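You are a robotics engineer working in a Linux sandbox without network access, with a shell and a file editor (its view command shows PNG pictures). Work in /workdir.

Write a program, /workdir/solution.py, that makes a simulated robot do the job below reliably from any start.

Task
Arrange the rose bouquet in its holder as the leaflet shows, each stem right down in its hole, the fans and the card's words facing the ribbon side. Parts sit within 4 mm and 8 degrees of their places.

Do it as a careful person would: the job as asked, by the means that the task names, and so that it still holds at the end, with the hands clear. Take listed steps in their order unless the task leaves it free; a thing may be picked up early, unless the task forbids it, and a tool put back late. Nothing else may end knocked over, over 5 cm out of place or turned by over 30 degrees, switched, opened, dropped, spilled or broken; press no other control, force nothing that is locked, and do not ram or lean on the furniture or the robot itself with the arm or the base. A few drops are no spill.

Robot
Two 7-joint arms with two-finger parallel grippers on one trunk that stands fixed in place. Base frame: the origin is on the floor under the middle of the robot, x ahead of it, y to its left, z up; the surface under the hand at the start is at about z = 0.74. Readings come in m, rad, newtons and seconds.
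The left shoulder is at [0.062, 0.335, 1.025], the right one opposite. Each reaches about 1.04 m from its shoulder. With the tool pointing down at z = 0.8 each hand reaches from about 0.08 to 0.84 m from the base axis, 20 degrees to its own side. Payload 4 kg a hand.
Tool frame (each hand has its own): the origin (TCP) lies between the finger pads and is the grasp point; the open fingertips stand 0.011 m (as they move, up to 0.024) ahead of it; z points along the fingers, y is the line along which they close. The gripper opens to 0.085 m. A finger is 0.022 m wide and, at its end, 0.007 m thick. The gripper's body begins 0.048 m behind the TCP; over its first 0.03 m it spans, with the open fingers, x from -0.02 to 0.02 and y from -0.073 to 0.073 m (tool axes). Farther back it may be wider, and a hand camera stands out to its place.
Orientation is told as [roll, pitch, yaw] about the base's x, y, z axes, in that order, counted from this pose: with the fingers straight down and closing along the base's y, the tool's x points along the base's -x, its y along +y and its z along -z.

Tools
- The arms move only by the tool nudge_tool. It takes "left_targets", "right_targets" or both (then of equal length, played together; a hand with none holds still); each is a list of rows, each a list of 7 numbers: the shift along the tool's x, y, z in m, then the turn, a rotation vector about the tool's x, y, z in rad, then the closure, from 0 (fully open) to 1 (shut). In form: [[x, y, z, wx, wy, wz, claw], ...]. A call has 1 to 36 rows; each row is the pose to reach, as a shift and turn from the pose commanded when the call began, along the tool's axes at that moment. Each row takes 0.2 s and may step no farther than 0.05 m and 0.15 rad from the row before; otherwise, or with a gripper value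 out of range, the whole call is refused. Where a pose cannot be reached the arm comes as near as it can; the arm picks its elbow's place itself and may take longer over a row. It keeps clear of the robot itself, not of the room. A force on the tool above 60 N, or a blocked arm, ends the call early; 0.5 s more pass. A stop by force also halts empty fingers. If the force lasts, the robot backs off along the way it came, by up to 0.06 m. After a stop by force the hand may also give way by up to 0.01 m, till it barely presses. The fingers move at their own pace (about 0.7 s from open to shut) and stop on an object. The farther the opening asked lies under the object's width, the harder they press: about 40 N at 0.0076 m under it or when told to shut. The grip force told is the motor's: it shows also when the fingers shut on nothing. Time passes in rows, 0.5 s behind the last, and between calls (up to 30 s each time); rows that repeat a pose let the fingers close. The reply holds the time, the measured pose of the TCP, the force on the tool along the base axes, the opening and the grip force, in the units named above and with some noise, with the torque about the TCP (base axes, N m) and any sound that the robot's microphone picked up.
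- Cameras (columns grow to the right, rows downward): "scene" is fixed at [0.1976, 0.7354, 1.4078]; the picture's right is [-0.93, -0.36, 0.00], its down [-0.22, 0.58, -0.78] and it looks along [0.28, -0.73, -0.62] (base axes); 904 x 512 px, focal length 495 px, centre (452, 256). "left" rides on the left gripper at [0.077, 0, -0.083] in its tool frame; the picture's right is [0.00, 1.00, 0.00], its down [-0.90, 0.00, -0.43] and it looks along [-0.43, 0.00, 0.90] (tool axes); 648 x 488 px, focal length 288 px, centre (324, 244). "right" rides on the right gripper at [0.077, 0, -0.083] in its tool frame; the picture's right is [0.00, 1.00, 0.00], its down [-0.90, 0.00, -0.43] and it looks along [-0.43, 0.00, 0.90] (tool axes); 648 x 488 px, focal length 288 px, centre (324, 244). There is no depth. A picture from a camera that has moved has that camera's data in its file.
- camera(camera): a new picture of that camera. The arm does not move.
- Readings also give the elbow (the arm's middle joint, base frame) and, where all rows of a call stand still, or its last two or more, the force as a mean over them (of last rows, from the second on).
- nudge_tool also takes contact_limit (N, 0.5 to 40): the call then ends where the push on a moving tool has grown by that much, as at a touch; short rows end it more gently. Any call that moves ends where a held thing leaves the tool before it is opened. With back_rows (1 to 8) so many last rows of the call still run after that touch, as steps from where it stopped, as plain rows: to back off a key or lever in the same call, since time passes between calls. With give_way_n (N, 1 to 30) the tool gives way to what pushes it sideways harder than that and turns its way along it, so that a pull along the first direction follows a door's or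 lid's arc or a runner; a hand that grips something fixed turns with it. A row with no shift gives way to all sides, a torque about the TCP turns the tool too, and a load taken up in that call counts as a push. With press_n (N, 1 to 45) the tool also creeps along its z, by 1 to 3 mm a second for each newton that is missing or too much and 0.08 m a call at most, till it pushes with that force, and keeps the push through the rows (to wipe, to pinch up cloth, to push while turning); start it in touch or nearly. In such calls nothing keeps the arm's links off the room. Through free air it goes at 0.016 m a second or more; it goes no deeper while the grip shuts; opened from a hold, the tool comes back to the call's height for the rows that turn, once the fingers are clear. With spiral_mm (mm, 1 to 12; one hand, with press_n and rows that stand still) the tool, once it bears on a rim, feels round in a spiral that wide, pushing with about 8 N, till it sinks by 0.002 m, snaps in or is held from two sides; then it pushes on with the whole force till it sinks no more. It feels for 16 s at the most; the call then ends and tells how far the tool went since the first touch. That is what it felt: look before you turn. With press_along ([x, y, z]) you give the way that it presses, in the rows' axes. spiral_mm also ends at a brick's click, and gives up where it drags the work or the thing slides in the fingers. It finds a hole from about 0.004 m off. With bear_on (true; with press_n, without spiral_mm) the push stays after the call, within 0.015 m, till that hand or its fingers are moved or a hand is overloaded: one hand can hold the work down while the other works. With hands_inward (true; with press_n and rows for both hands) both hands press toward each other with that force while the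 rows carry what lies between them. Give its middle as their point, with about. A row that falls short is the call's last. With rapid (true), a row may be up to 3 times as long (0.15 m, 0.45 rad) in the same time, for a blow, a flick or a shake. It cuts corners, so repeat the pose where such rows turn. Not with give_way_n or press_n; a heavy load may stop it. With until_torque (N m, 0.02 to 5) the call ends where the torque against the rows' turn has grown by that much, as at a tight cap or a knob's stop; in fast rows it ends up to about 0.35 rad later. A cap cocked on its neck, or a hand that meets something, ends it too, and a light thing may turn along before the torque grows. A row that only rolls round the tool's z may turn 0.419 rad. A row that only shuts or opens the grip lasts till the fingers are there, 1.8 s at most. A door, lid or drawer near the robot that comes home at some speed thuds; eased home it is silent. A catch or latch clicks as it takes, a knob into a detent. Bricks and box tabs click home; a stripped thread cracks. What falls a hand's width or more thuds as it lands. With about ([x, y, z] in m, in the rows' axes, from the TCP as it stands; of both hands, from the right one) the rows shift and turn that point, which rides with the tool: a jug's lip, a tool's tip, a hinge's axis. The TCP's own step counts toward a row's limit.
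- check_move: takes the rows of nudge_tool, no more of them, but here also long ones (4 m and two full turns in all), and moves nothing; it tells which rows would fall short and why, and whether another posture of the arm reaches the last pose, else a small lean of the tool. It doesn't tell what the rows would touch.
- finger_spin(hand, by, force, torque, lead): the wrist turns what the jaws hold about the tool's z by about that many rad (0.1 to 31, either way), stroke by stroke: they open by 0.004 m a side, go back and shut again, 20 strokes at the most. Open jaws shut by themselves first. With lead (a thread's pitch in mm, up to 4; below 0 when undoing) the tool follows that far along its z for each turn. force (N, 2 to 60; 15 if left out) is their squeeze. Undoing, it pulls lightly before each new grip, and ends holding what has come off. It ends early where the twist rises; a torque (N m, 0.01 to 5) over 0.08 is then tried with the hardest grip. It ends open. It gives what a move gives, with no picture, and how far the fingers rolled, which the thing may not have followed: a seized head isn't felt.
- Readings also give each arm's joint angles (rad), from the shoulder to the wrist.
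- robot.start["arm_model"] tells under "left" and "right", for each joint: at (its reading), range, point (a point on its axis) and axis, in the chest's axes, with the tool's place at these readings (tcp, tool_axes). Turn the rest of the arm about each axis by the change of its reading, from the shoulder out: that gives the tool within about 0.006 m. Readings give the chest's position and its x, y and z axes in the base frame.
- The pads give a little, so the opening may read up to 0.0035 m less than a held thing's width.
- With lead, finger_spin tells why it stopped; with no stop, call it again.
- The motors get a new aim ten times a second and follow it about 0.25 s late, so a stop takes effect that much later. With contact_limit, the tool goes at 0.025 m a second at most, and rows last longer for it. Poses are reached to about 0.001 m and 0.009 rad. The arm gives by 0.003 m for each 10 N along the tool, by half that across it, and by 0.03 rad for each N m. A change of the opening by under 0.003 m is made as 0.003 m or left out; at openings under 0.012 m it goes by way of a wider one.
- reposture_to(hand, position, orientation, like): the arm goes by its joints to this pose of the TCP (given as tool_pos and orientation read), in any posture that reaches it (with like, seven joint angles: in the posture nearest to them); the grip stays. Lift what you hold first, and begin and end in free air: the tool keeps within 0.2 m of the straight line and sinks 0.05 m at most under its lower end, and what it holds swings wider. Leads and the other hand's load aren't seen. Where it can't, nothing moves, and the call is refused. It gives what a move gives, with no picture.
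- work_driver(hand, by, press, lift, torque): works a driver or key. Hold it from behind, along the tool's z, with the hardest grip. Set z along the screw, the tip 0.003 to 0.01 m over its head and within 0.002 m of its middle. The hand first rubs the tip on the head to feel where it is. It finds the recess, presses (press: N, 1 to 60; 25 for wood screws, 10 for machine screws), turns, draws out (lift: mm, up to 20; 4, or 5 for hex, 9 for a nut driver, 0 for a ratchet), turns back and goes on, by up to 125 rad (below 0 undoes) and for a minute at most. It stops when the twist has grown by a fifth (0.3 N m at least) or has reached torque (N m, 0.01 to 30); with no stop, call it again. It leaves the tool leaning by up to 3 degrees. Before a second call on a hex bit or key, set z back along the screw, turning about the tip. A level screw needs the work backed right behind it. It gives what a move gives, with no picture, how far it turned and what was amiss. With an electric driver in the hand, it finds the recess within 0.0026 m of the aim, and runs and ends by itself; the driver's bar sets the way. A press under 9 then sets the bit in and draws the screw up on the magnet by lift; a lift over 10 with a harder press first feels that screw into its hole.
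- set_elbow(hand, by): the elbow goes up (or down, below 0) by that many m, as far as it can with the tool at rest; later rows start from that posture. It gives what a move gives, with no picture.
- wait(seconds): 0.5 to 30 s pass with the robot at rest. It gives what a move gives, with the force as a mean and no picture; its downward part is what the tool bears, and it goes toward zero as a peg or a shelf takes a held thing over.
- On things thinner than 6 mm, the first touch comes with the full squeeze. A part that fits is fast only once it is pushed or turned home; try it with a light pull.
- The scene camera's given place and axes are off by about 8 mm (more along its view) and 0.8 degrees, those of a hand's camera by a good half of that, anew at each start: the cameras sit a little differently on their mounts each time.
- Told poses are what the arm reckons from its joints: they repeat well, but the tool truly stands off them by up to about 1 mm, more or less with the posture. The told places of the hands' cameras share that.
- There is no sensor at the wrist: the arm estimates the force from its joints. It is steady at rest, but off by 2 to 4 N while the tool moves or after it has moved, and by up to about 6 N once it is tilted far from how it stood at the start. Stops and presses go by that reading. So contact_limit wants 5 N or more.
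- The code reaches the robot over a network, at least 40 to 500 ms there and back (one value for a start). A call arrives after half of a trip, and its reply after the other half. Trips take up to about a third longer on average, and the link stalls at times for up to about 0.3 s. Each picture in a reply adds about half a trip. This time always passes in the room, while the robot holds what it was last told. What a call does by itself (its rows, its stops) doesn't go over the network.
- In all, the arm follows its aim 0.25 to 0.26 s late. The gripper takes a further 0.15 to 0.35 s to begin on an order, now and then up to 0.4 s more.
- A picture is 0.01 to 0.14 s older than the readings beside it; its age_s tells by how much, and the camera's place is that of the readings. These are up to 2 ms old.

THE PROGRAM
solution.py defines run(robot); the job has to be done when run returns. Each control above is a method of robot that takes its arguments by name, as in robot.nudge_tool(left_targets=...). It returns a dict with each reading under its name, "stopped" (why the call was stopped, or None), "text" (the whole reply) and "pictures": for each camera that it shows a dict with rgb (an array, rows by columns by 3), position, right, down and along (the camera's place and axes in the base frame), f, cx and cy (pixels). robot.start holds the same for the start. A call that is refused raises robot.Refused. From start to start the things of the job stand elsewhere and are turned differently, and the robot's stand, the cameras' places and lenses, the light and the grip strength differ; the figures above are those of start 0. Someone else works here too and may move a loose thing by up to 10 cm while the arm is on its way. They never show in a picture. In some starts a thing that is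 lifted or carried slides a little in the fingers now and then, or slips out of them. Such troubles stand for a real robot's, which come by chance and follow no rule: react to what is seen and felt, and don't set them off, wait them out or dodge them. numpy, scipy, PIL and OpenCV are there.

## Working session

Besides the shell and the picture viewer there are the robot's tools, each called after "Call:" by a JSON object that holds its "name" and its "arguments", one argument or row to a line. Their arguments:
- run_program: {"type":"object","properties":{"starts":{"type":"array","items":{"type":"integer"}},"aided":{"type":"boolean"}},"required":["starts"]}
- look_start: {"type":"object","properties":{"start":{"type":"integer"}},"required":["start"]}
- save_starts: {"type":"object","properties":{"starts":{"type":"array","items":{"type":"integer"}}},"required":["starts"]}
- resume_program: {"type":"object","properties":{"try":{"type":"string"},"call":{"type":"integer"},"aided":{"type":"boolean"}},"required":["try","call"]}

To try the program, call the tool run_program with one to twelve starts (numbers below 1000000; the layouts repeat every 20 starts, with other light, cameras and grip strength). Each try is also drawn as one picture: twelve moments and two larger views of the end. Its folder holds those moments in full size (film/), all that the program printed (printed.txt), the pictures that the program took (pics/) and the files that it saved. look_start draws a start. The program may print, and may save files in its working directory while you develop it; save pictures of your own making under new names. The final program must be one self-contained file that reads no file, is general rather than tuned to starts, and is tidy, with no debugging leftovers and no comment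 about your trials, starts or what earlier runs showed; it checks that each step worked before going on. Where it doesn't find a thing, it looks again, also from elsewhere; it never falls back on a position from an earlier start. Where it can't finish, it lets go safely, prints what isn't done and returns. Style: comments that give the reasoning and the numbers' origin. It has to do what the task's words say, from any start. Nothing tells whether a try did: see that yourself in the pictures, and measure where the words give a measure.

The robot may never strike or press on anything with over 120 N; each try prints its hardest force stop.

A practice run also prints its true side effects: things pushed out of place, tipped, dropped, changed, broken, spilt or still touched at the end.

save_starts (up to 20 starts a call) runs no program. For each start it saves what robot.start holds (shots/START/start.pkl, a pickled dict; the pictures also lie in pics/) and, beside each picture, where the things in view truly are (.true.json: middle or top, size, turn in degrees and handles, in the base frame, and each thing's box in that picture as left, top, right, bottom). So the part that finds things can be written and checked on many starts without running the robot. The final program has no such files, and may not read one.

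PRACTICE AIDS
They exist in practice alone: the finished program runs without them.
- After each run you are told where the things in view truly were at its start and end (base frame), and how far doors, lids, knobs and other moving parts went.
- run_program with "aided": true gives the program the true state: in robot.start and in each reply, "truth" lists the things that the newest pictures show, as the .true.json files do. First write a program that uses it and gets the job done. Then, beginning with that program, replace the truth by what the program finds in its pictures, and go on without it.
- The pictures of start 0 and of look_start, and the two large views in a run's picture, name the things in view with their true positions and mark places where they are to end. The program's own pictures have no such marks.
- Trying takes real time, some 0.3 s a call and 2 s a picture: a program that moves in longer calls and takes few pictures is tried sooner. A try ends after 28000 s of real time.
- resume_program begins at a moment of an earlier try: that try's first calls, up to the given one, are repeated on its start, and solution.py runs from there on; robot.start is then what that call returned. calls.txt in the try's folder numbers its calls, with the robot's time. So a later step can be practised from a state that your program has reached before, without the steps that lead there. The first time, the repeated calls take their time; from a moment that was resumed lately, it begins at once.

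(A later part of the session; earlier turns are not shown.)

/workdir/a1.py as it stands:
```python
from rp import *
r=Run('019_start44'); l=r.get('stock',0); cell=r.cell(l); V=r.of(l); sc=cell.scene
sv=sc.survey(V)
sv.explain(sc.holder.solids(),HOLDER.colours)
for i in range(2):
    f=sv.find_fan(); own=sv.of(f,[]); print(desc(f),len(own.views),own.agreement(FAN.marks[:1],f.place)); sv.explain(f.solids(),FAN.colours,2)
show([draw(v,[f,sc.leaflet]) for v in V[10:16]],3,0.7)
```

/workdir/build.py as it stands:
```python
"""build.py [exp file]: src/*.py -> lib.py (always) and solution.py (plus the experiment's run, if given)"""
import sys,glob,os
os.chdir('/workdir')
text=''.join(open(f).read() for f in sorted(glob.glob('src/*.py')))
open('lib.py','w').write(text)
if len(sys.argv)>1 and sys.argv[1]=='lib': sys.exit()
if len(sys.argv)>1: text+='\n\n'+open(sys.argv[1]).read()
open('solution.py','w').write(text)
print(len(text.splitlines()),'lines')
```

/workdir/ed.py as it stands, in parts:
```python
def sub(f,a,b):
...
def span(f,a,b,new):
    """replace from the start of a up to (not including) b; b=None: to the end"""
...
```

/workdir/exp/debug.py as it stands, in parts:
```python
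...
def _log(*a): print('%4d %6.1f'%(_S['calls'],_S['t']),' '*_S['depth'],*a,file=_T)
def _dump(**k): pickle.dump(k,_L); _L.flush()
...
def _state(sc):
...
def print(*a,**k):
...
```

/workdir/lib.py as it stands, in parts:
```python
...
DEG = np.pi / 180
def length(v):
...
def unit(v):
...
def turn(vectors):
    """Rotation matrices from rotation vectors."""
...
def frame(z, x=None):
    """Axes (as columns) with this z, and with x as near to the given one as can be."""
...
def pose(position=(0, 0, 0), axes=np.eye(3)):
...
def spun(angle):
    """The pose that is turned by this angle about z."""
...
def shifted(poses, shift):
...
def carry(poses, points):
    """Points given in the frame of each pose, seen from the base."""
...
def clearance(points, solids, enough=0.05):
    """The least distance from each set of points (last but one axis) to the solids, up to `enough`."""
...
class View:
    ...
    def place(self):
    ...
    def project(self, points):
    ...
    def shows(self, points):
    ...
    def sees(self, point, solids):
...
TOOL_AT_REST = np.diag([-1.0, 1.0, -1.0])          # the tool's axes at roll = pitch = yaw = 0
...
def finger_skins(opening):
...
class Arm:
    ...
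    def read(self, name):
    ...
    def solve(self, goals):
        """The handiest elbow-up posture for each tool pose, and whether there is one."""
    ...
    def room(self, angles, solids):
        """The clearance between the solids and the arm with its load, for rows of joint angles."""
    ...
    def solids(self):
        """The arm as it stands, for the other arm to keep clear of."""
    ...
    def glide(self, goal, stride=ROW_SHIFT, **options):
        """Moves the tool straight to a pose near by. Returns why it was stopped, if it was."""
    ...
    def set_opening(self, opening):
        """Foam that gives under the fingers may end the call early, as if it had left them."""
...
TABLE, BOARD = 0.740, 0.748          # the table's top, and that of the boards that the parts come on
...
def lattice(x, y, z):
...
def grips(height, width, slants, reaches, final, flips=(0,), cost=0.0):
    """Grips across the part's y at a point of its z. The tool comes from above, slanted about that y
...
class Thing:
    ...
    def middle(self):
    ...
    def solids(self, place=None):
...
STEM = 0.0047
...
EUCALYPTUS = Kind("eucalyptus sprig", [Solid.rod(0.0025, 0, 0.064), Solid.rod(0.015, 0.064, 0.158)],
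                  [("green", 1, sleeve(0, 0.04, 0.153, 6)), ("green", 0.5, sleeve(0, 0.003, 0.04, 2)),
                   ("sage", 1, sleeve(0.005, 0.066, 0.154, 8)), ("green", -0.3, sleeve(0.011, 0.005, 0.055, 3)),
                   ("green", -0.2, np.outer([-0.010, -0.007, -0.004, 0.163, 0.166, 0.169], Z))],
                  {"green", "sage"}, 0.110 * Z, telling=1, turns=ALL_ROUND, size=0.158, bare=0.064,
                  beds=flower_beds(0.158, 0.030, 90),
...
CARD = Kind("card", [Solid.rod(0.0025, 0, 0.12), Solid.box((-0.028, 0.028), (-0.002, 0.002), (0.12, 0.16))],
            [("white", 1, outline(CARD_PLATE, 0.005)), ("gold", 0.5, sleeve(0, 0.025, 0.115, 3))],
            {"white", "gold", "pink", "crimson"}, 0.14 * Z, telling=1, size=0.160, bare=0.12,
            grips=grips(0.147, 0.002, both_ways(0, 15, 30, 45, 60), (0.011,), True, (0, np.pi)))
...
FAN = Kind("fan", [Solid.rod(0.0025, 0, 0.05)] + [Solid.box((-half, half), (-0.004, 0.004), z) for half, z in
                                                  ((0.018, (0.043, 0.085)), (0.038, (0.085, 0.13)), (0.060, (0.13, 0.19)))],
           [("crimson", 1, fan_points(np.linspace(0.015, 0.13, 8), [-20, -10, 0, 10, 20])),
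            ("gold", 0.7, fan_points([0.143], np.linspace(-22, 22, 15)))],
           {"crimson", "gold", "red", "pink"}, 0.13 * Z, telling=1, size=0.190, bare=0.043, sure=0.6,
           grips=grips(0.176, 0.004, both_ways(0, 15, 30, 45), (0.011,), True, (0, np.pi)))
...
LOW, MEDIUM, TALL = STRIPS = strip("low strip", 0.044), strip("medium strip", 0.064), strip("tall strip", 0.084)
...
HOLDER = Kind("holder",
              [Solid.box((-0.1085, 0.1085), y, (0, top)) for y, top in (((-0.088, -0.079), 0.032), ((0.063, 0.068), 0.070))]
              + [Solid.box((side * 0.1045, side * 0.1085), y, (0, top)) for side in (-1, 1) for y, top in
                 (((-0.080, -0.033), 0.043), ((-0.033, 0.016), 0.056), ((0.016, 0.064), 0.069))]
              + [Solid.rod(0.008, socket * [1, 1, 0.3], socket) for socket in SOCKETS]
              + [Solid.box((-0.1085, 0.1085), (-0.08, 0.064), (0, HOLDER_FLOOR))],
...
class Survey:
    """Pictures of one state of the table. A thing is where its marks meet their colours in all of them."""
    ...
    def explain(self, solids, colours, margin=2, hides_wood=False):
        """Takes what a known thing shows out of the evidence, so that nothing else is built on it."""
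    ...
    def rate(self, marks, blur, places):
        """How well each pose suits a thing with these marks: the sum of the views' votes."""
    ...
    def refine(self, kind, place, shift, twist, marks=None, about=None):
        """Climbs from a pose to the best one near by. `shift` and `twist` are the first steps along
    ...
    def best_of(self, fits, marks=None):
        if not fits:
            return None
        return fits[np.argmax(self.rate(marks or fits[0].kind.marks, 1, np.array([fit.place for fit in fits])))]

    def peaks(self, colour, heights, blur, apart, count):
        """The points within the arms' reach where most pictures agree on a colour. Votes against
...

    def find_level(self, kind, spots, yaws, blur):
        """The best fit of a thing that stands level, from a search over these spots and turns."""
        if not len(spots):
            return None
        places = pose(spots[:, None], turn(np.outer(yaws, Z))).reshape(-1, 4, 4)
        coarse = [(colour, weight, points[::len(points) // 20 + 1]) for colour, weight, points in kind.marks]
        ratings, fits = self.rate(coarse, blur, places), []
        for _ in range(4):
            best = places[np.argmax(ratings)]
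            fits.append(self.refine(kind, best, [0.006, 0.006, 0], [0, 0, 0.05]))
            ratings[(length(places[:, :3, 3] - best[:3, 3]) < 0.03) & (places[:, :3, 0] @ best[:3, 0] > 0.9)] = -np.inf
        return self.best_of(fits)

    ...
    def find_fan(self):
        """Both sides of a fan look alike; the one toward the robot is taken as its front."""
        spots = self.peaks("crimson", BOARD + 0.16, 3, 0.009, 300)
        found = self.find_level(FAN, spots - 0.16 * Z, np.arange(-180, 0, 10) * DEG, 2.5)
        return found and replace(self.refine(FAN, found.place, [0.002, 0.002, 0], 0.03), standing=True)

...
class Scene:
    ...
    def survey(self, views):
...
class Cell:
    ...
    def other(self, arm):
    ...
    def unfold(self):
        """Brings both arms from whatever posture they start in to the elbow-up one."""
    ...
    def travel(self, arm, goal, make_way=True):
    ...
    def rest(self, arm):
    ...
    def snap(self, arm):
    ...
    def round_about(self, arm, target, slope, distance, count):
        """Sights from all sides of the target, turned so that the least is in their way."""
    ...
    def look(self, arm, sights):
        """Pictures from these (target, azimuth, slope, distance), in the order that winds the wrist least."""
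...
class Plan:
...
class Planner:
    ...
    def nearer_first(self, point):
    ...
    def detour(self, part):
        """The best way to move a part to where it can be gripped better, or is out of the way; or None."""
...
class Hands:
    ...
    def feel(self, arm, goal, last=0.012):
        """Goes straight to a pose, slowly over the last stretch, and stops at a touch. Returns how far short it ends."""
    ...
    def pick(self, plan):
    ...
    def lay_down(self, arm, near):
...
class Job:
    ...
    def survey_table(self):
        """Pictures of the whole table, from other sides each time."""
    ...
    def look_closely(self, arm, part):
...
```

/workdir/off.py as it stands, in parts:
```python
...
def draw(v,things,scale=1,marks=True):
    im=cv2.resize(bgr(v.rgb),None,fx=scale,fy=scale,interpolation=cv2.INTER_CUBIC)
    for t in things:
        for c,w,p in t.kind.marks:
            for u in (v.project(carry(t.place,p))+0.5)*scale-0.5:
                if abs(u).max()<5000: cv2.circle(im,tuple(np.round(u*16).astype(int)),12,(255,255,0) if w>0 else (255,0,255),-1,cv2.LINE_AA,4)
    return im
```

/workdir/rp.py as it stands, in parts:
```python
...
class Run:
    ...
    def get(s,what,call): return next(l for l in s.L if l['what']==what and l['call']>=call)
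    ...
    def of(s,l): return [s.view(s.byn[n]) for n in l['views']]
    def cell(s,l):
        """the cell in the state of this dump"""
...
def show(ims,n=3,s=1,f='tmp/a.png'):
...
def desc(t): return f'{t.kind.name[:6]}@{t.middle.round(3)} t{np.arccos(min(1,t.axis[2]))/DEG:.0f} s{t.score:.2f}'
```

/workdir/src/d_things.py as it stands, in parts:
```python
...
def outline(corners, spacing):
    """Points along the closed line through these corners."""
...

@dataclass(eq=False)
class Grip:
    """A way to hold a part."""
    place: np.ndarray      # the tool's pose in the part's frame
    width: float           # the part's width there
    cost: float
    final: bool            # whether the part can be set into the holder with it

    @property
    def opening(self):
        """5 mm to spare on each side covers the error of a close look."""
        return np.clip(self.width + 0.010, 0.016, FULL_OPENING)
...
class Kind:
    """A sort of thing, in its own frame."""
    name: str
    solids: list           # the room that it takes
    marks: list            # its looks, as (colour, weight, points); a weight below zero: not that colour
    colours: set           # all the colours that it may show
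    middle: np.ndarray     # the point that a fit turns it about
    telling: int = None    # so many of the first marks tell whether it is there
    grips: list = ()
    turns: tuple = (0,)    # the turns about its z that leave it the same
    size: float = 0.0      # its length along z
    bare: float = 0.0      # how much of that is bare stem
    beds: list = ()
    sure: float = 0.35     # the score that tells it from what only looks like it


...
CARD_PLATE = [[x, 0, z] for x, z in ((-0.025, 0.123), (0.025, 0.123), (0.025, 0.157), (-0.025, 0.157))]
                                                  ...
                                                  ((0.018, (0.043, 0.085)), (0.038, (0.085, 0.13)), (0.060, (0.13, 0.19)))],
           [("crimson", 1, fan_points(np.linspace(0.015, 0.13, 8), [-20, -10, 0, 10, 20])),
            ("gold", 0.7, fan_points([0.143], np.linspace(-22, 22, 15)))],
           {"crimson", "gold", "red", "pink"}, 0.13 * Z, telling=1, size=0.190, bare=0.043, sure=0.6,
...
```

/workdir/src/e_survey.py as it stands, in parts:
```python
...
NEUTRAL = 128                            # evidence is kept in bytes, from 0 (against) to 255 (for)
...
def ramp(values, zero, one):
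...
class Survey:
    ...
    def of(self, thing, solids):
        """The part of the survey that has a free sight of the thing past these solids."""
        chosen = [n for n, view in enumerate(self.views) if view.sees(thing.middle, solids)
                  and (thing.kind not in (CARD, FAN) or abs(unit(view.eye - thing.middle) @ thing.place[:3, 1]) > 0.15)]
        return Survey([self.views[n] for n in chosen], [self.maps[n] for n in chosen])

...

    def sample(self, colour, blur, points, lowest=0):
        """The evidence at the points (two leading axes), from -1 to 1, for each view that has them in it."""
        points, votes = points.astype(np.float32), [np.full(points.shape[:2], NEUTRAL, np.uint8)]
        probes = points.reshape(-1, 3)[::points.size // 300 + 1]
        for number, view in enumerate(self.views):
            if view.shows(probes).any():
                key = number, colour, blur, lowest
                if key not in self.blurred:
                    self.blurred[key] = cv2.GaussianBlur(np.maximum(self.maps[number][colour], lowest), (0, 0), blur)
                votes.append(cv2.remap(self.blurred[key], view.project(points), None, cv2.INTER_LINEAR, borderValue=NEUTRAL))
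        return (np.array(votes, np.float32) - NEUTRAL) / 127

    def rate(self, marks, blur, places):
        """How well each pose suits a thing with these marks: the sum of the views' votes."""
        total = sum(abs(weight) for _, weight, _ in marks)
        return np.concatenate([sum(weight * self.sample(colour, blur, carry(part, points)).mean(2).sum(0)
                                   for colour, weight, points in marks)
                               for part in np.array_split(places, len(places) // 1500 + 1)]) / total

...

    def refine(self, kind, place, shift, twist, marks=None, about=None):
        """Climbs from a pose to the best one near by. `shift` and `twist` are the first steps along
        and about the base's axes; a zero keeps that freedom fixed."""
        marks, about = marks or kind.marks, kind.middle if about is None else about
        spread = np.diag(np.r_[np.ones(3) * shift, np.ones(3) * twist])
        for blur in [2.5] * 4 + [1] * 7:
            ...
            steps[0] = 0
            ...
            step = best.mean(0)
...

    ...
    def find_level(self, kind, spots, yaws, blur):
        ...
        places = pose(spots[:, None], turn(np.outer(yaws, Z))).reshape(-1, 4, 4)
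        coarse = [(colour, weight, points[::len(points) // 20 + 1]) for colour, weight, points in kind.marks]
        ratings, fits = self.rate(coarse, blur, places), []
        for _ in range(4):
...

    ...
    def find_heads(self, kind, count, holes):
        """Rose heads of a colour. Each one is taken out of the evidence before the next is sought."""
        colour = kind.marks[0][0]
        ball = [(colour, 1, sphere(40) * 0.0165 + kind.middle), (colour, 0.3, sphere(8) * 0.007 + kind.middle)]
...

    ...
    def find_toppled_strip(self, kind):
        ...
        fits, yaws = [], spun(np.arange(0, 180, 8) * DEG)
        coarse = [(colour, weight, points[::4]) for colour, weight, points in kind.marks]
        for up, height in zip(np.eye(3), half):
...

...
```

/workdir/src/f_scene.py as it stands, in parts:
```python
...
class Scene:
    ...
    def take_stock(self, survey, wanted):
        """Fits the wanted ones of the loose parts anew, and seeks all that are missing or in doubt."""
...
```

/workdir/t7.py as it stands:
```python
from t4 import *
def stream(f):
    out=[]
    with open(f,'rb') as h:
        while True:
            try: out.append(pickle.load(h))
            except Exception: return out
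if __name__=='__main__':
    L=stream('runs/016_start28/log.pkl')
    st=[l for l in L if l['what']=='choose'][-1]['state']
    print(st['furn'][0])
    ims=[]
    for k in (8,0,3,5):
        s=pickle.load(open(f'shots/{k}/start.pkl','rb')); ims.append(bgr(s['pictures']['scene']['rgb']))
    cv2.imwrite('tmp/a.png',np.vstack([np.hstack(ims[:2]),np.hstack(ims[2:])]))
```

View /workdir/tmp/a.png

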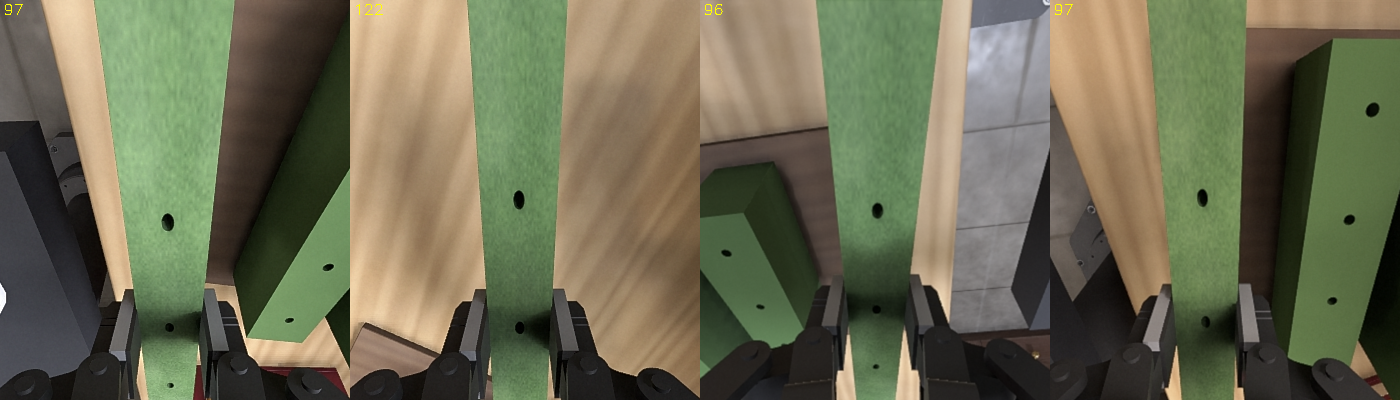

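```bash
cd /workdir && cat exp/common.py; ls exp; python3 - <<'E'
from rp import *
r=Run('019_start31'); print([t for t in r.snaps[1037]['truth'] if 'euc' in t['name']][-1]); print([t for t in r.snaps[1362]['truth'] if 'card' in t['name']][-1])
E
grep -h -B1 -A9 '> pick eucal' runs/019_start3[14]/trace.txt | grep 'pick euc\|g[2-4][0-9] \|choose [rl]' | sed 's/   */ /g' | cut -c1-150
```

```text
import os,pickle,time
KINDS={k.name:k for k in (RED,PINK,WHITE,EUCALYPTUS,CARD,FAN,LOW,MEDIUM,TALL,HOLDER,RACK,LEAFLET,TABLE_TOP)}
def preset(cell):
    k=int(os.getcwd().split('start')[-1].split('_')[0])%20; k=k+20 if k<10 else k
    sc=cell.scene
    F=[Thing(KINDS[n],p,s,st) for n,p,s,st in pickle.load(open(f'/workdir/tmp/found{k}.pkl','rb'))]
    sc.table,sc.leaflet,sc.rack,sc.holder=F[:4]; sc.loose=F[4:]
    sc.stands=[FAN_STAND.at(t.place) for t in sc.loose if t.kind is FAN]
    return k
collect.py
common.py
debug.py
depth.py
probe.py
{'name': 'eucalyptus sprig', 'centre': [0.433, -0.508, 0.755], 'size': [0.038, 0.036, 0.158], 'yaw': 4.0, 'tilt': 92, 'foot_top_z': [0.726, 0.784], 'n': 224}
{'name': 'card pick', 'centre': [0.525, -0.259, 0.828], 'size': [0.056, 0.005, 0.16], 'yaw': -90.0, 'tilt': 4, 'foot_top_z': [0.747, 0.908], 'n': 305}
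 692 1353.0 < choose right eucal@[ 0.53 -0.066 0.762] t92 s0.90 err[ 4.2 0.3 -0.7] tt93 slant 90 w0.029 cost 2.6 -> LAY [2.1s]
 692 1353.0 > pick eucalyptus sprig [ 0.5616 -0.0617 0.7763]
 701 1372.6 r nudge [ 0.5621 -0.0611 0.7778] F [ 0.3 -2.3 3.6] w19.8 g44 
 702 1376.3 r nudge [ 0.5619 -0.0619 0.8467] F [ 1. -1.3 0.9] w15.7 g44 
 705 1386.6 r nudge 6.0 [ 0.6726 -0.3862 0.7905] F [ 0.7 -1.5 0.1] w15.7 g44 
 706 1390.0 r nudge 6.0 [ 0.673 -0.3864 0.7721] F [ 0.7 -1.2 2.2] w15.7 g44 
 879 1742.3 < choose right eucal@[ 0.659 -0.348 0.755] t92 s0.90 err[ 0.3 -2.5 0.2] tt92 slant -90 w0.029 cost 5.5 -> LAY [0.8s]
 879 1742.3 > pick eucalyptus sprig [ 0.6572 -0.3547 0.7702]
 890 1763.1 r nudge [ 0.6574 -0.3544 0.77 ] F [ 1. -1.3 0.9] w17.6 g44 
 894 1781.1 r repos [ 0.6818 -0.3806 0.8232] F [ 1.3 -1.8 -0.5] w17.6 g44 
 897 1785.3 r nudge 6.0 [ 0.6823 -0.3818 0.7896] F [ 0.3 -0.6 0.2] w17.3 g44 
 898 1788.5 r nudge 6.0 [ 0.6822 -0.3822 0.7709] F [ 0.3 -0.8 0.2] w17.3 g43 
 912 1814.7 < choose right eucal@[ 0.687 -0.387 0.754] t92 s0.91 err[ 0.4 0.9 -1.1] tt92 slant -60 w0.029 cost 2.7 -> eucalyptus sprig in hole 5 of th
 912 1814.7 > pick eucalyptus sprig [ 0.6702 -0.3122 0.7702]
 923 1840.4 r nudge [ 0.6703 -0.3122 0.7701] F [ 2.7 -1.5 1.9] w22.1 g44 
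 965 1927.8 < choose right eucal@[ 0.503 -0.406 0.754] t93 s0.91 err[ 0.3 -1.3 -1. ] tt92 slant -90 w0.029 cost 2.6 -> LAY [0.8s]
 965 1927.8 > pick eucalyptus sprig [ 0.5017 -0.4129 0.7689]
 974 1943.7 r nudge [ 0.502 -0.4126 0.7689] F [ 0.8 -0.1 1.1] w17.6 g44 
 978 1959.3 r repos [ 0.4792 -0.4904 0.824 ] F [ 0. -1.5 1. ] w17.3 g44 
 981 1963.9 r nudge 6.0 [ 0.4742 -0.502 0.7897] F [ 0.2 -0.5 1. ] w17.3 g44 
 982 1967.1 r nudge 6.0 [ 0.4755 -0.5026 0.7701] F [ 0.1 -1.5 0.7] w17.3 g44 
1007 2012.9 < choose right eucal@[ 0.508 -0.454 0.754] t93 s0.44 err[ 0.7 0.5 -0.9] tt92 slant 90 w0.029 cost 5.4 -> LAY [0.8s]
1007 2012.9 > pick eucalyptus sprig [ 0.514 -0.4573 0.769 ]
1016 2030.5 r nudge [ 0.5135 -0.4577 0.7699] F [-0.9 -1.3 2.6] w17.3 g44 
1020 2048.2 r nudge 6.0 [ 0.445 -0.5016 0.7899] F [ 2.3 -1.7 1.7] w17.3 g43 
1021 2051.4 r nudge 6.0 [ 0.4452 -0.5028 0.7704] F [ 1.1 -1.6 1.6] w17.3 g44 
1037 2081.2 < choose right eucal@[ 0.433 -0.505 0.754] t93 s0.90 err[-0.2 2.7 -1.2] tt92 slant 60 w0.029 cost 3.0 -> eucalyptus sprig in hole 1 of the
1037 2081.2 > pick eucalyptus sprig [ 0.4307 -0.4283 0.7691]
1048 2103.7 r nudge [ 0.431 -0.4282 0.7696] F [ 3.7 -0.9 2.8] w22.4 g43 
1052 2115.2 r repos [ 0.4036 -0.3956 0.9654] F [ 0.2 -1. 1.5] w22.4 g44 
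1155 2264.2 < choose left eucal@[0.224 0.3 0.753] t85 s0.87 err[ 2.1 1.7 -1.8] tt84 slant 40 w0.029 cost 1.8 -> eucalyptus sprig in hole 1 of the back
1155 2264.2 > pick eucalyptus sprig [0.2617 0.3676 0.7721]
1166 2286.8 l nudge [0.2613 0.3673 0.7728] F [-1.9 1.2 4.6] w22.7 g44 
1167 2287.8 l nudge [0.2616 0.3672 0.783 ] F [-0.3 -0.3 1.7] w0.0 g35 stopped in row 3 (left hand): the held thing left the tool; the comman
1168 2289.1 l wait [0.2615 0.3671 0.7829] F [-0.2 -0.2 1.6] w0.0 g34 
1169 2290.4 l wait [0.2615 0.3671 0.7829] F [-0.2 -0.2 1.7] w0.0 g34 
1170 2291.6 l wait [0.2615 0.3671 0.7829] F [-0.2 -0.2 1.6] w0.0 g34 
1250 2394.0 < choose left eucal@[0.27 0.255 0.755] t92 s0.91 err[ 2.2 -0.4 0.2] tt92 slant -115 w0.029 cost 3.0 -> LAY [1.3s]
1250 2394.0 > pick eucalyptus sprig [0.219 0.2702 0.7707]
1259 2412.8 l nudge [0.2185 0.27 0.7705] F [-1.6 -0.4 -0.2] w22.7 g44 
1263 2426.9 l nudge 6.0 [0.3945 0.6869 0.7928] F [-0.6 0. -1. ] w22.4 g44 
1264 2430.3 l nudge 6.0 [0.3949 0.6877 0.7723] F [ 0.6 -0.9 -0.4] w22.4 g44 
1289 2478.8 < choose left eucal@[0.436 0.655 0.755] t92 s0.90 err[-0.5 1.8 0.3] tt92 slant -60 w0.029 cost 2.8 -> eucalyptus sprig in hole 1 of the ba
1289 2478.8 > pick eucalyptus sprig [0.374 0.7006 0.7721]
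1298 2496.4 l nudge [0.3748 0.7019 0.7756] F [-0.5 -1.2 6.3] w13.1 g44 
1302 2509.2 l repos [0.3965 0.3056 1.0655] F [-1.6 -1. -0.9] w12.8 g44 
 856 1555.9 < choose right eucal@[ 0.658 -0.211 0.754] t93 s0.90 err[-0.6 1.6 -0.7] tt92 slant -90 w0.029 cost 3.0 -> LAY [7.0s]
 856 1555.9 > pick eucalyptus sprig [ 0.6524 -0.2066 0.7729]
 867 1581.0 r nudge [ 0.6521 -0.2068 0.7734] F [0.2 2.5 0. ] w17.2 g30 
 871 1596.4 r nudge 6.0 [ 0.5173 -0.55 0.7952] F [ 1.1 1.9 -1.4] w16.8 g29 
 872 1599.6 r nudge 6.0 [ 0.5169 -0.5499 0.774 ] F [ 0.8 0.1 -1.3] w16.8 g30 
 899 1646.8 < choose right eucal@[ 0.531 -0.554 0.755] t92 s0.91 err[ 0.6 -0. -0.5] tt92 slant -90 w0.029 cost 5.6 -> LAY [0.9s]
 899 1646.8 > pick eucalyptus sprig [ 0.5249 -0.5578 0.7694]
 908 1661.3 r nudge [ 0.5242 -0.5577 0.7708] F [-1.5 1.7 1.9] w22.2 g30 
 912 1675.8 r nudge 6.0 [ 0.4921 -0.5702 0.7897] F [2.1 0.9 0.9] w22.2 g30 
 913 1678.9 r nudge 6.0 [ 0.492 -0.57 0.7703] F [ 0.3 1.3 -0.2] w22.2 g30 
 931 1719.1 < choose right eucal@[ 0.488 -0.575 0.754] t93 s0.90 err[-0.1 2.3 -1.3] tt92 slant -90 w0.029 cost 8.0 -> LAY [0.7s]
 931 1719.1 > pick eucalyptus sprig [ 0.4914 -0.5681 0.7725]
 942 1737.8 r nudge [ 0.4916 -0.5683 0.7727] F [2.1 1.3 1.2] w17.5 g30 
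 946 1748.3 r repos [ 0.4921 -0.57 0.8264] F [0.1 1.7 0.2] w16.8 g30 
 947 1751.0 r nudge 6.0 [ 0.4917 -0.5702 0.7938] F [-0.3 -0.3 -0.3] w16.8 g30 
 948 1754.0 r nudge 6.0 [ 0.4929 -0.5695 0.7748] F [ 0.2 0.6 -0.6] w16.8 g29 
 962 1776.1 < choose right eucal@[ 0.483 -0.574 0.754] t93 s0.90 err[ 0.8 0.7 -0.7] tt92 slant -60 w0.029 cost 3.0 -> eucalyptus sprig in hole 5 of th
 962 1776.1 > pick eucalyptus sprig [ 0.4932 -0.498 0.7694]
 973 1797.2 r nudge [ 0.4935 -0.4982 0.7697] F [0.1 0.3 0.6] w22.2 g30 
1036 1905.1 < choose right eucal@[ 0.682 -0.375 0.754] t92 s0.92 err[ 0.2 1.7 -0.5] tt92 slant 90 w0.029 cost 2.6 -> LAY [1.0s]
1036 1905.1 > pick eucalyptus sprig [ 0.6841 -0.369 0.7695]
1045 1919.4 r nudge [ 0.6842 -0.3684 0.77 ] F [0. 1.3 3.7] w19.1 g30 
1046 1923.2 r nudge [ 0.6844 -0.3686 0.8394] F [-0.4 0.2 -1. ] w17.5 g30 
1051 1935.5 r repos [ 0.5169 -0.5502 0.8223] F [-2. 2.6 -2. ] w17.5 g30 
1052 1938.1 r nudge 6.0 [ 0.5168 -0.5497 0.7902] F [0.1 2. 1.1] w17.5 g30 
1068 1963.3 < choose right eucal@[ 0.513 -0.544 0.755] t92 s0.90 err[-0.5 -2.1 -0.3] tt92 slant -90 w0.029 cost 5.1 -> LAY [0.7s]
1068 1963.3 > pick eucalyptus sprig [ 0.5075 -0.5486 0.7696]
1077 1976.7 r nudge [ 0.5077 -0.5479 0.77 ] F [-0.7 -0.9 0.8] w18.7 g29 
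1083 1990.4 r repos [ 0.4921 -0.5698 0.8226] F [ 0.3 1.8 -0.3] w17.5 g30 
1084 1993.0 r nudge 6.0 [ 0.4921 -0.5703 0.7893] F [ 1.9 -0.2 -0.8] w17.5 g30 
1085 1996.0 r nudge 6.0 [ 0.4919 -0.57 0.7711] F [-0.5 -0.4 -1.2] w17.5 g30 
1099 2017.0 < choose right eucal@[ 0.494 -0.574 0.755] t92 s0.90 err[ 0.9 2.3 -0.3] tt92 slant -60 w0.029 cost 2.9 -> eucalyptus sprig in hole 1 of th
1099 2017.0 > pick eucalyptus sprig [ 0.5037 -0.4975 0.7708]
1110 2036.6 r nudge [ 0.505 -0.497 0.7722] F [ 1.5 -0.1 3.5] w5.1 g27 
1125 2058.0 < choose right eucal@[ 0.454 -0.56 0.755] t92 s0.90 err[ 1.9 0.6 -0.1] tt92 slant 60 w0.029 cost 2.9 -> eucalyptus sprig in hole 1 of the 
1125 2058.0 > pick eucalyptus sprig [ 0.5142 -0.5128 0.7712]
1134 2072.3 r nudge [ 0.5144 -0.5123 0.7728] F [3.8 0.4 3.5] w3.9 g26 
1148 2090.4 < choose right eucal@[ 0.431 -0.515 0.755] t93 s0.90 err[ 1.1 -0.1 -0.4] tt92 slant 60 w0.029 cost 2.6 -> eucalyptus sprig in hole 1 of th
1148 2090.4 > pick eucalyptus sprig [ 0.5069 -0.528 0.7704]
1157 2108.2 r nudge [ 0.5081 -0.5291 0.7724] F [2.4 0.5 3.7] w5.1 g28 
1171 2127.7 < choose right eucal@[ 0.456 -0.477 0.751] t97 s0.78 err[ 5.4 -7.7 -3.6] tt92 slant 90 w0.029 cost 8.2 -> LAY [0.9s]
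1171 2127.7 > pick eucalyptus sprig [ 0.4595 -0.4844 0.7698]
1182 2146.6 r nudge [ 0.4597 -0.4845 0.7696] F [ 0.9 1.5 -0.5] w28.5 g30 
1185 2153.6 r nudge [ 0.4647 -0.5052 0.8335] F [-0.3 0.6 -0.8] w0.0 g25 stopped in row 4 (right hand): the held thing left the tool; the comma
1186 2154.7 r wait [ 0.4647 -0.5052 0.8335] F [-0.2 0.5 -0.9] w0.0 g24 
1264 2238.8 < choose right eucal@[ 0.474 -0.47 0.754] t93 s0.89 err[-1.1 0.2 -1. ] tt92 slant -90 w0.029 cost 2.8 -> LAY [0.9s]
1264 2238.8 > pick eucalyptus sprig [ 0.4674 -0.472 0.7689]
1273 2256.1 r nudge [ 0.4671 -0.4718 0.7691] F [ 0.1 1.4 -0.8] w18.3 g30 
1277 2268.0 r nudge 6.0 [ 0.4915 -0.5696 0.79 ] F [1.2 0.3 1.2] w17.5 g30 
1278 2271.0 r nudge 6.0 [ 0.4921 -0.5703 0.7702] F [1. 0.5 0.2] w17.5 g30 
```

```bash
cd /workdir && cat > exp/drops.py <<'E'
_START=int(os.getcwd().split('start')[-1].split('_')[0])
def _try(job,arm,part,height,slant,low):
    """grip with the finger's lowest corner `low` over the table"""
    h=job.hands; w=0.029 if height>0.06 else STEM
    best=None
    gs=[]
    for sl in (slant,-slant):
        for reach in np.arange(-0.004,0.022,0.0005): gs+=grips(height,w,[sl],[reach],False)
    up=frame(part.axis,Z)
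    cands=[]
    for g in gs:
        for flip in (0,np.pi):
            tool=pose(part.place[:3,3],up)@spun(flip)@g.place
            if tool[2,2]<-0.3:
                z=min(carry(tool,s)[:,2].min() for s in finger_skins(0.02 if w>0.01 else 0.004))
                if abs(z-TABLE-low)<0.0004: cands.append((g,tool))
    for g,tool in cands:
        q,ok=arm.solve(shifted(tool,-0.06*tool[:3,2])[None]); q2,ok2=arm.solve(tool[None])
        if ok[0] and ok2[0] and arm.room(q2,job.scene.solids(part,job.scene.table))[0]>0.004: best=g,tool,q[0]; break
    if not best: _log('TRIAL',height,slant,low,'unreachable'); return
    g,tool,q=best
    arm.set_opening(0.045 if w>0.01 else 0.018); job.cell.travel(arm,q); short=h.feel(arm,tool); arm.set_opening(0); w0=arm.width; f=arm.read('wrist_force')[2]
    arm.glide(shifted(tool,0.05*Z),0.005); w1=arm.width
    arm.glide(shifted(tool,0.05*Z+0.04*Y)); arm.glide(shifted(tool,0.05*Z)); job.cell.snap(arm)
    w2=arm.width; tr=[t for t in _S['truth'] if 'euc' in t['name'] and t['n']==_S['pics'] and length(np.subtract(t['centre'],part.middle))<0.12]
    h.feel(arm,shifted(tool,0.001*Z)); arm.set_opening(0.045); arm.glide(shifted(tool,-0.06*tool[:3,2]),0.01)
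    _log('TRIAL',height,slant,low,'short %.1f w %.1f %.1f %.1f Fz %.1f'%(short*1e3,w0*1e3,w1*1e3,w2*1e3,f),[(t['tilt'],t['centre']) for t in tr])
def _sprigs(job,trials):
    sc=job.scene; arm=job.cell.right; job.cell.rest(job.cell.left)
    part=max([p for p in sc.loose if p.kind is EUCALYPTUS and not p.standing],key=lambda p:clearance(p.middle[None,None],sc.solids(p,sc.table),1)[0])
    # bring it to an easy place
    job.look_closely(arm,part); plan=job.planner.detour(part); job.hands.pick(plan); new=job.hands.lay_down(plan.arm,np.array([0.5,-0.5,0.75])); sc.loose.append(new); arm=plan.arm
    for t in trials:
        try:
            part=min([p for p in sc.loose if p.kind is EUCALYPTUS],key=lambda p:length(p.middle-new.middle)); job.look_closely(arm,part)
            new=part=min([p for p in sc.loose if p.kind is EUCALYPTUS],key=lambda p:length(p.middle-new.middle))
            _try(job,arm,part,*t)
        except Setback as e: _log('TRIAL',t,e)
def _drop(job,kind,where,height,tilt,yaw):
    sc=job.scene; part=[p for p in sc.loose if p.kind is kind and p.middle[2]>0.757 and p.laid==0][0]
    arm=job.planner.nearer_first(part.middle)[0]; job.cell.rest(job.cell.other(arm)); job.look_closely(arm,part)
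    part=min([p for p in sc.loose if p.kind is kind],key=lambda p:length(p.middle-part.middle))
    picks=job.planner.picks(arm,part,[g for g in kind.grips if g.final]); g=min(picks,key=lambda g:g.cost+picks[g].cost)
    job.hands.pick(Plan(arm,part,g,picks[g],None,0))
    tool=pose([*where,TABLE+height],turn(yaw*DEG*Z)@turn(tilt*DEG*X)@TOOL_AT_REST); job.cell.travel(arm,arm.solve(tool[None])[0][0]); arm.load=None
    arm.set_opening(0.07); job.cell.rest(arm)
    vs=job.cell.look(arm,job.cell.round_about(arm,np.array([*where,TABLE]),58*DEG,0.28,4)); _dump(what='drop',call=_S['calls'],views=[v.n for v in vs],state=_state(sc),kind=kind.name)
def _run(robot):
    job=Job(robot); job.cell.unfold(); job.survey_table(); sc=job.scene
    if _START==51: _sprigs(job,[(s,90,0.002) for s in (0.07,0.08,0.09,0.1,0.11,0.12,0.13,0.14,0.15,0.16)]+[(0.045,90,0.001),(0.03,90,0.0005),(0.05,65,0.0005),(0.03,60,0.0005),(0.04,90,0.0015)])
    elif _START==54: _sprigs(job,[(s,60,low) for low in (0.0015,0.004) for s in (0.11,0.12,0.128,0.136,0.144,0.152)]+[(0.136,70,0.0015),(0.144,70,0.0015),(0.125,70,0.0015)])
    elif _START==71: _sprigs(job,[(s,sl,0.0015) for sl in (45,52,35) for s in (0.12,0.128,0.136,0.144,0.152)])
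    else:
        x=sc.table.place[0,3]; r=np.random.default_rng(_START)
        jobs=[(FAN,(x+0.42,0.58),0.30,0),(CARD,(x+0.2,-0.56),0.26,10),(LOW,(x+0.17,0.56),0.16,25),(MEDIUM,(x+0.17,0.72),0.2,15),(FAN,(x+0.17,0.3),0.36,15),(TALL,(x+0.2,0.0),0.22,10)]
        for kind,where,h,t in jobs:
            try: _drop(job,kind,where,h,t,r.uniform(-180,180)*0.3+(90 if r.random()<0.5 else -90))
            except Exception as e: _log('DROP FAILED',kind.name,repr(e)); job.cell.left.load=job.cell.right.load=None
        job.survey_table()
E
cat exp/debug.py exp/drops.py > exp/_x.py; python3 - <<'E'
import os; os.chdir('/workdir')
from ed import *
sub('e',"""        return fits[np.argmax(self.rate(marks or fits[0].kind.marks, 1, np.array([fit.place for fit in fits])))]
""","""        ratings = self.rate(marks or fits[0].kind.marks, 1, np.array([fit.place for fit in fits]))
        # What is seen often gathers many votes even if it only half fits, so the score counts too.
        return fits[np.argmax([max(rating, 0.01) * fit.score * abs(fit.score) for rating, fit in zip(ratings, fits)])]
""")
sub('e',"def find_level(self, kind, spots, yaws, blur):","def find_level(self, kind, spots, yaws, blur, tries=4):")
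sub('e',"        for _ in range(4):\n            best = places[np.argmax(ratings)]","        for _ in range(tries):\n            best = places[np.argmax(ratings)]")
sub('e',"np.arange(-180, 0, 10) * DEG, 2.5)","np.arange(-180, 0, 10) * DEG, 2.5, 16)")
E
python3 a1.py; python3 build.py exp/_x.py
```

```text
fan@[0.547 0.156 0.878] t3 s0.66 8 0.8516246676445007
fan@[ 0.296 -0.372  0.878] t12 s0.44 10 0.44639328122138977
2312 lines
```

```bash
cd /workdir && cat > a1.py <<'E'
from rp import *
r=Run('019_start44'); l=r.get('stock',0); cell=r.cell(l); V=r.of(l); sc=cell.scene
sv=sc.survey(V)
sv.explain(sc.holder.solids(),HOLDER.colours)
f=sv.find_fan(); sv.explain(f.solids(),FAN.colours,2)
sp=sv.peaks("crimson", BOARD + 0.16, 3, 0.009, 300); print(len(sp),(sp[:,1]>0).sum(),sp[sp[:,1]>0][:12])
for y in (0.27,):
  g=sv.find_level(FAN,lattice(np.arange(0.5,0.6,0.01),np.arange(0.22,0.32,0.01),BOARD),np.arange(-180,0,10)*DEG,2.5); print(desc(g)); g=sv.refine(FAN,g.place,[0.002,0.002,0],0.03); print(desc(g))
  print([(round(float(Survey([v],[m]).rate(FAN.marks[:1],1,g.place[None])[0]),2)) for v,m in zip(sv.views,sv.maps)])
show([draw(v,[g]) for v in V[10:13]]+[cv2.cvtColor(m['crimson'],cv2.COLOR_GRAY2BGR) for m in sv.maps[10:13]],3,0.7)
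E
python3 a1.py
```

```text
91 39 [[0.515 0.257 0.908]
 [0.522 0.278 0.908]
 [0.515 0.243 0.908]
 [0.522 0.292 0.908]
 [0.515 0.271 0.908]
 [0.522 0.264 0.908]
 [0.529 0.299 0.908]
 [0.529 0.285 0.908]
 [0.508 0.264 0.908]
 [0.522 0.306 0.908]
 [0.515 0.285 0.908]
 [0.529 0.271 0.908]]
fan@[0.521 0.27  0.878] t0 s0.12
fan@[0.522 0.271 0.878] t2 s0.19
[0.03, 0.0, -0.61, 0.0, 0.0, 0.0, -0.19, 0.0, 0.0, 0.0, -0.41, 0.73, 0.35, 0.11, 0.28, 0.3, 0.96, -0.57, -0.67, 0.77]
```

View /workdir/tmp/a.png

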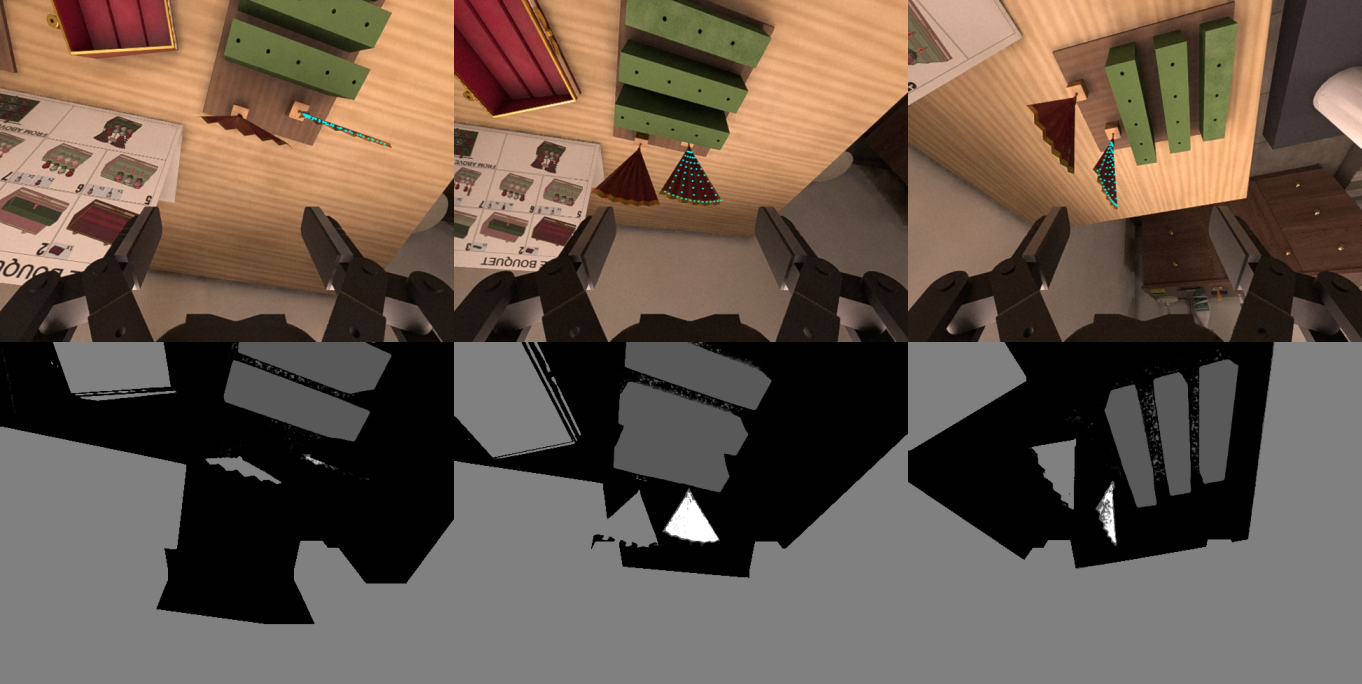

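```bash
cd /workdir && python3 - <<'E'
from ed import *
span('e',"    def rate(self, marks, blur, places):","    def refine(",'''    def votes(self, mark, blur, places):
        """What each view says of each point of a mark, at each pose. A flat mark seen edge on tells nothing."""
        votes = self.sample(mark.colour, blur, carry(places, mark.points))
        if mark.flat:
            sights = unit(np.array([view.eye for view in self.views])[:, None] - carry(places, mark.points.mean(0)))
            votes *= ramp(np.abs((sights * places[:, :3, 1]).sum(-1, keepdims=True)), 0.08, 0.35)
        return votes

    def rate(self, marks, blur, places):
        """How well each pose suits a thing with these marks: the sum of the views' votes."""
        return np.concatenate([sum(mark.weight * self.votes(mark, blur, part).mean(2).sum(0) for mark in marks)
                               for part in np.array_split(places, len(places) // 1500 + 1)]) / sum(abs(mark.weight) for mark in marks)

    def agreement(self, marks, place):
        """How far the pixels that say anything about the thing are for it, from -1 to 1."""
        votes = [mark.weight * self.votes(mark, 0.3, place[None]) for mark in marks]
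        said = sum(np.abs(vote).mean((1, 2)).sum() + 0.3 * abs(mark.weight) for mark, vote in zip(marks, votes))
        return float(sum(vote.mean((1, 2)).sum() for vote in votes) / said)

''')
span('e',"    def sample(self","    def votes(",'''    def sample(self, colour, blur, points, lowest=0):
        """The evidence of each view at the points (two leading axes), from -1 to 1."""
        points, votes = points.astype(np.float32), np.full((len(self.views),) + points.shape[:2], NEUTRAL, np.uint8)
        probes = points.reshape(-1, 3)[::points.size // 300 + 1]
        for number, view in enumerate(self.views):
            if view.shows(probes).any():
                key = number, colour, blur, lowest
                if key not in self.blurred:
                    self.blurred[key] = cv2.GaussianBlur(np.maximum(self.maps[number][colour], lowest), (0, 0), blur)
                votes[number] = cv2.remap(self.blurred[key], view.project(points), None, cv2.INTER_LINEAR, borderValue=NEUTRAL)
        return (votes.astype(np.float32) - NEUTRAL) / 127

''')
sub('e',"""        coarse = [(colour, weight, points[::len(points) // 20 + 1]) for colour, weight, points in kind.marks]
""","""        coarse = [replace(mark, points=mark.points[::len(mark.points) // 20 + 1]) for mark in kind.marks]
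""")
sub('e',"coarse = [(colour, weight, points[::4]) for colour, weight, points in kind.marks]","coarse = [replace(mark, points=mark.points[::4]) for mark in kind.marks]")
sub('e',"colour = kind.marks[0][0]","colour = kind.marks[0].colour")
sub('e',"""if view.sees(thing.middle, solids)
                  and (thing.kind not in (CARD, FAN) or abs(unit(view.eye - thing.middle) @ thing.place[:3, 1]) > 0.15)]""","if view.sees(thing.middle, solids)]")
sub('d','''@dataclass(eq=False)
class Kind:''','''@dataclass(eq=False)
class Mark:
    """Points of a thing that have a colour; with a weight below zero, points that don't have it."""
    colour: str
    weight: float
    points: np.ndarray
    flat: bool = False     # they lie on a sheet across the thing's y


@dataclass(eq=False)
class Kind:''')
sub('d',"    marks: list            # its looks, as (colour, weight, points); a weight below zero: not that colour","    marks: list            # its looks")
import re
for f in ('src/d_things.py','src/e_survey.py','src/f_scene.py'):
    s=open(f).read()
    s=re.sub(r'(?<![\w])\(("(?:green|sage|white|gold|crimson|pine|wood|change)"|colour), (-?[\d.]+|sign|np\.sign\(inside\)), ',r'Mark(\1, \2, ',s)
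    open(f,'w').write(s)
sub('d','Mark("white", 1, outline(CARD_PLATE, 0.005))','Mark("white", 1, outline(CARD_PLATE, 0.005), True)')
sub('d',"[-20, -10, 0, 10, 20]))","[-20, -10, 0, 10, 20]), True)")
sub('d',"np.linspace(-22, 22, 15)))","np.linspace(-22, 22, 15)), True)")
sub('off.py',"""        for c,w,p in t.kind.marks:
""","""        for m in t.kind.marks:
            w,p=m.weight,m.points
""")
E
grep -n 'Mark(' src/*.py | wc -l; grep -n '("[a-z]*", *-\?[0-9]' src/*.py | grep -v Mark; cat > a1.py <<'E'
from rp import *
for n in sys.argv[1:]:
    r=Run(n); l=r.get('stock',0); cell=r.cell(l); V=r.of(l); sc=cell.scene; t0=time.process_time()
    sc.take_stock(sc.survey(V),[])
    print(n,len(sc.loose),[desc(p) for p in sc.loose if p.kind in (FAN,CARD)],time.process_time()-t0)
E
python3 a1.py 019_start44 019_start31 019_start40
```

```text
20
src/e_survey.py:370:        before, beyond = (self.sample("change", 0.7, carry(best[None], sleeve(0, *span, 1))).mean((1, 2)) > 0
019_start44 17 ['fan@[0.548 0.156 0.878] t3 s0.85', 'fan@[0.522 0.271 0.878] t2 s0.74', 'card@[ 0.524 -0.464  0.888] t4 s0.85'] 8.511645994
019_start31 16 ['fan@[0.526 0.355 0.878] t2 s0.92', 'fan@[0.515 0.47  0.878] t2 s0.84'] 8.506997741000001
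019_start40 16 ['fan@[0.574 0.323 0.878] t1 s0.88', 'fan@[0.606 0.213 0.878] t3 s0.87', 'card@[ 0.574 -0.362  0.888] t4 s0.94'] 8.479382077999997
```

```bash
cd /workdir && python3 build.py exp/_x.py
```

```text
2326 lines
```

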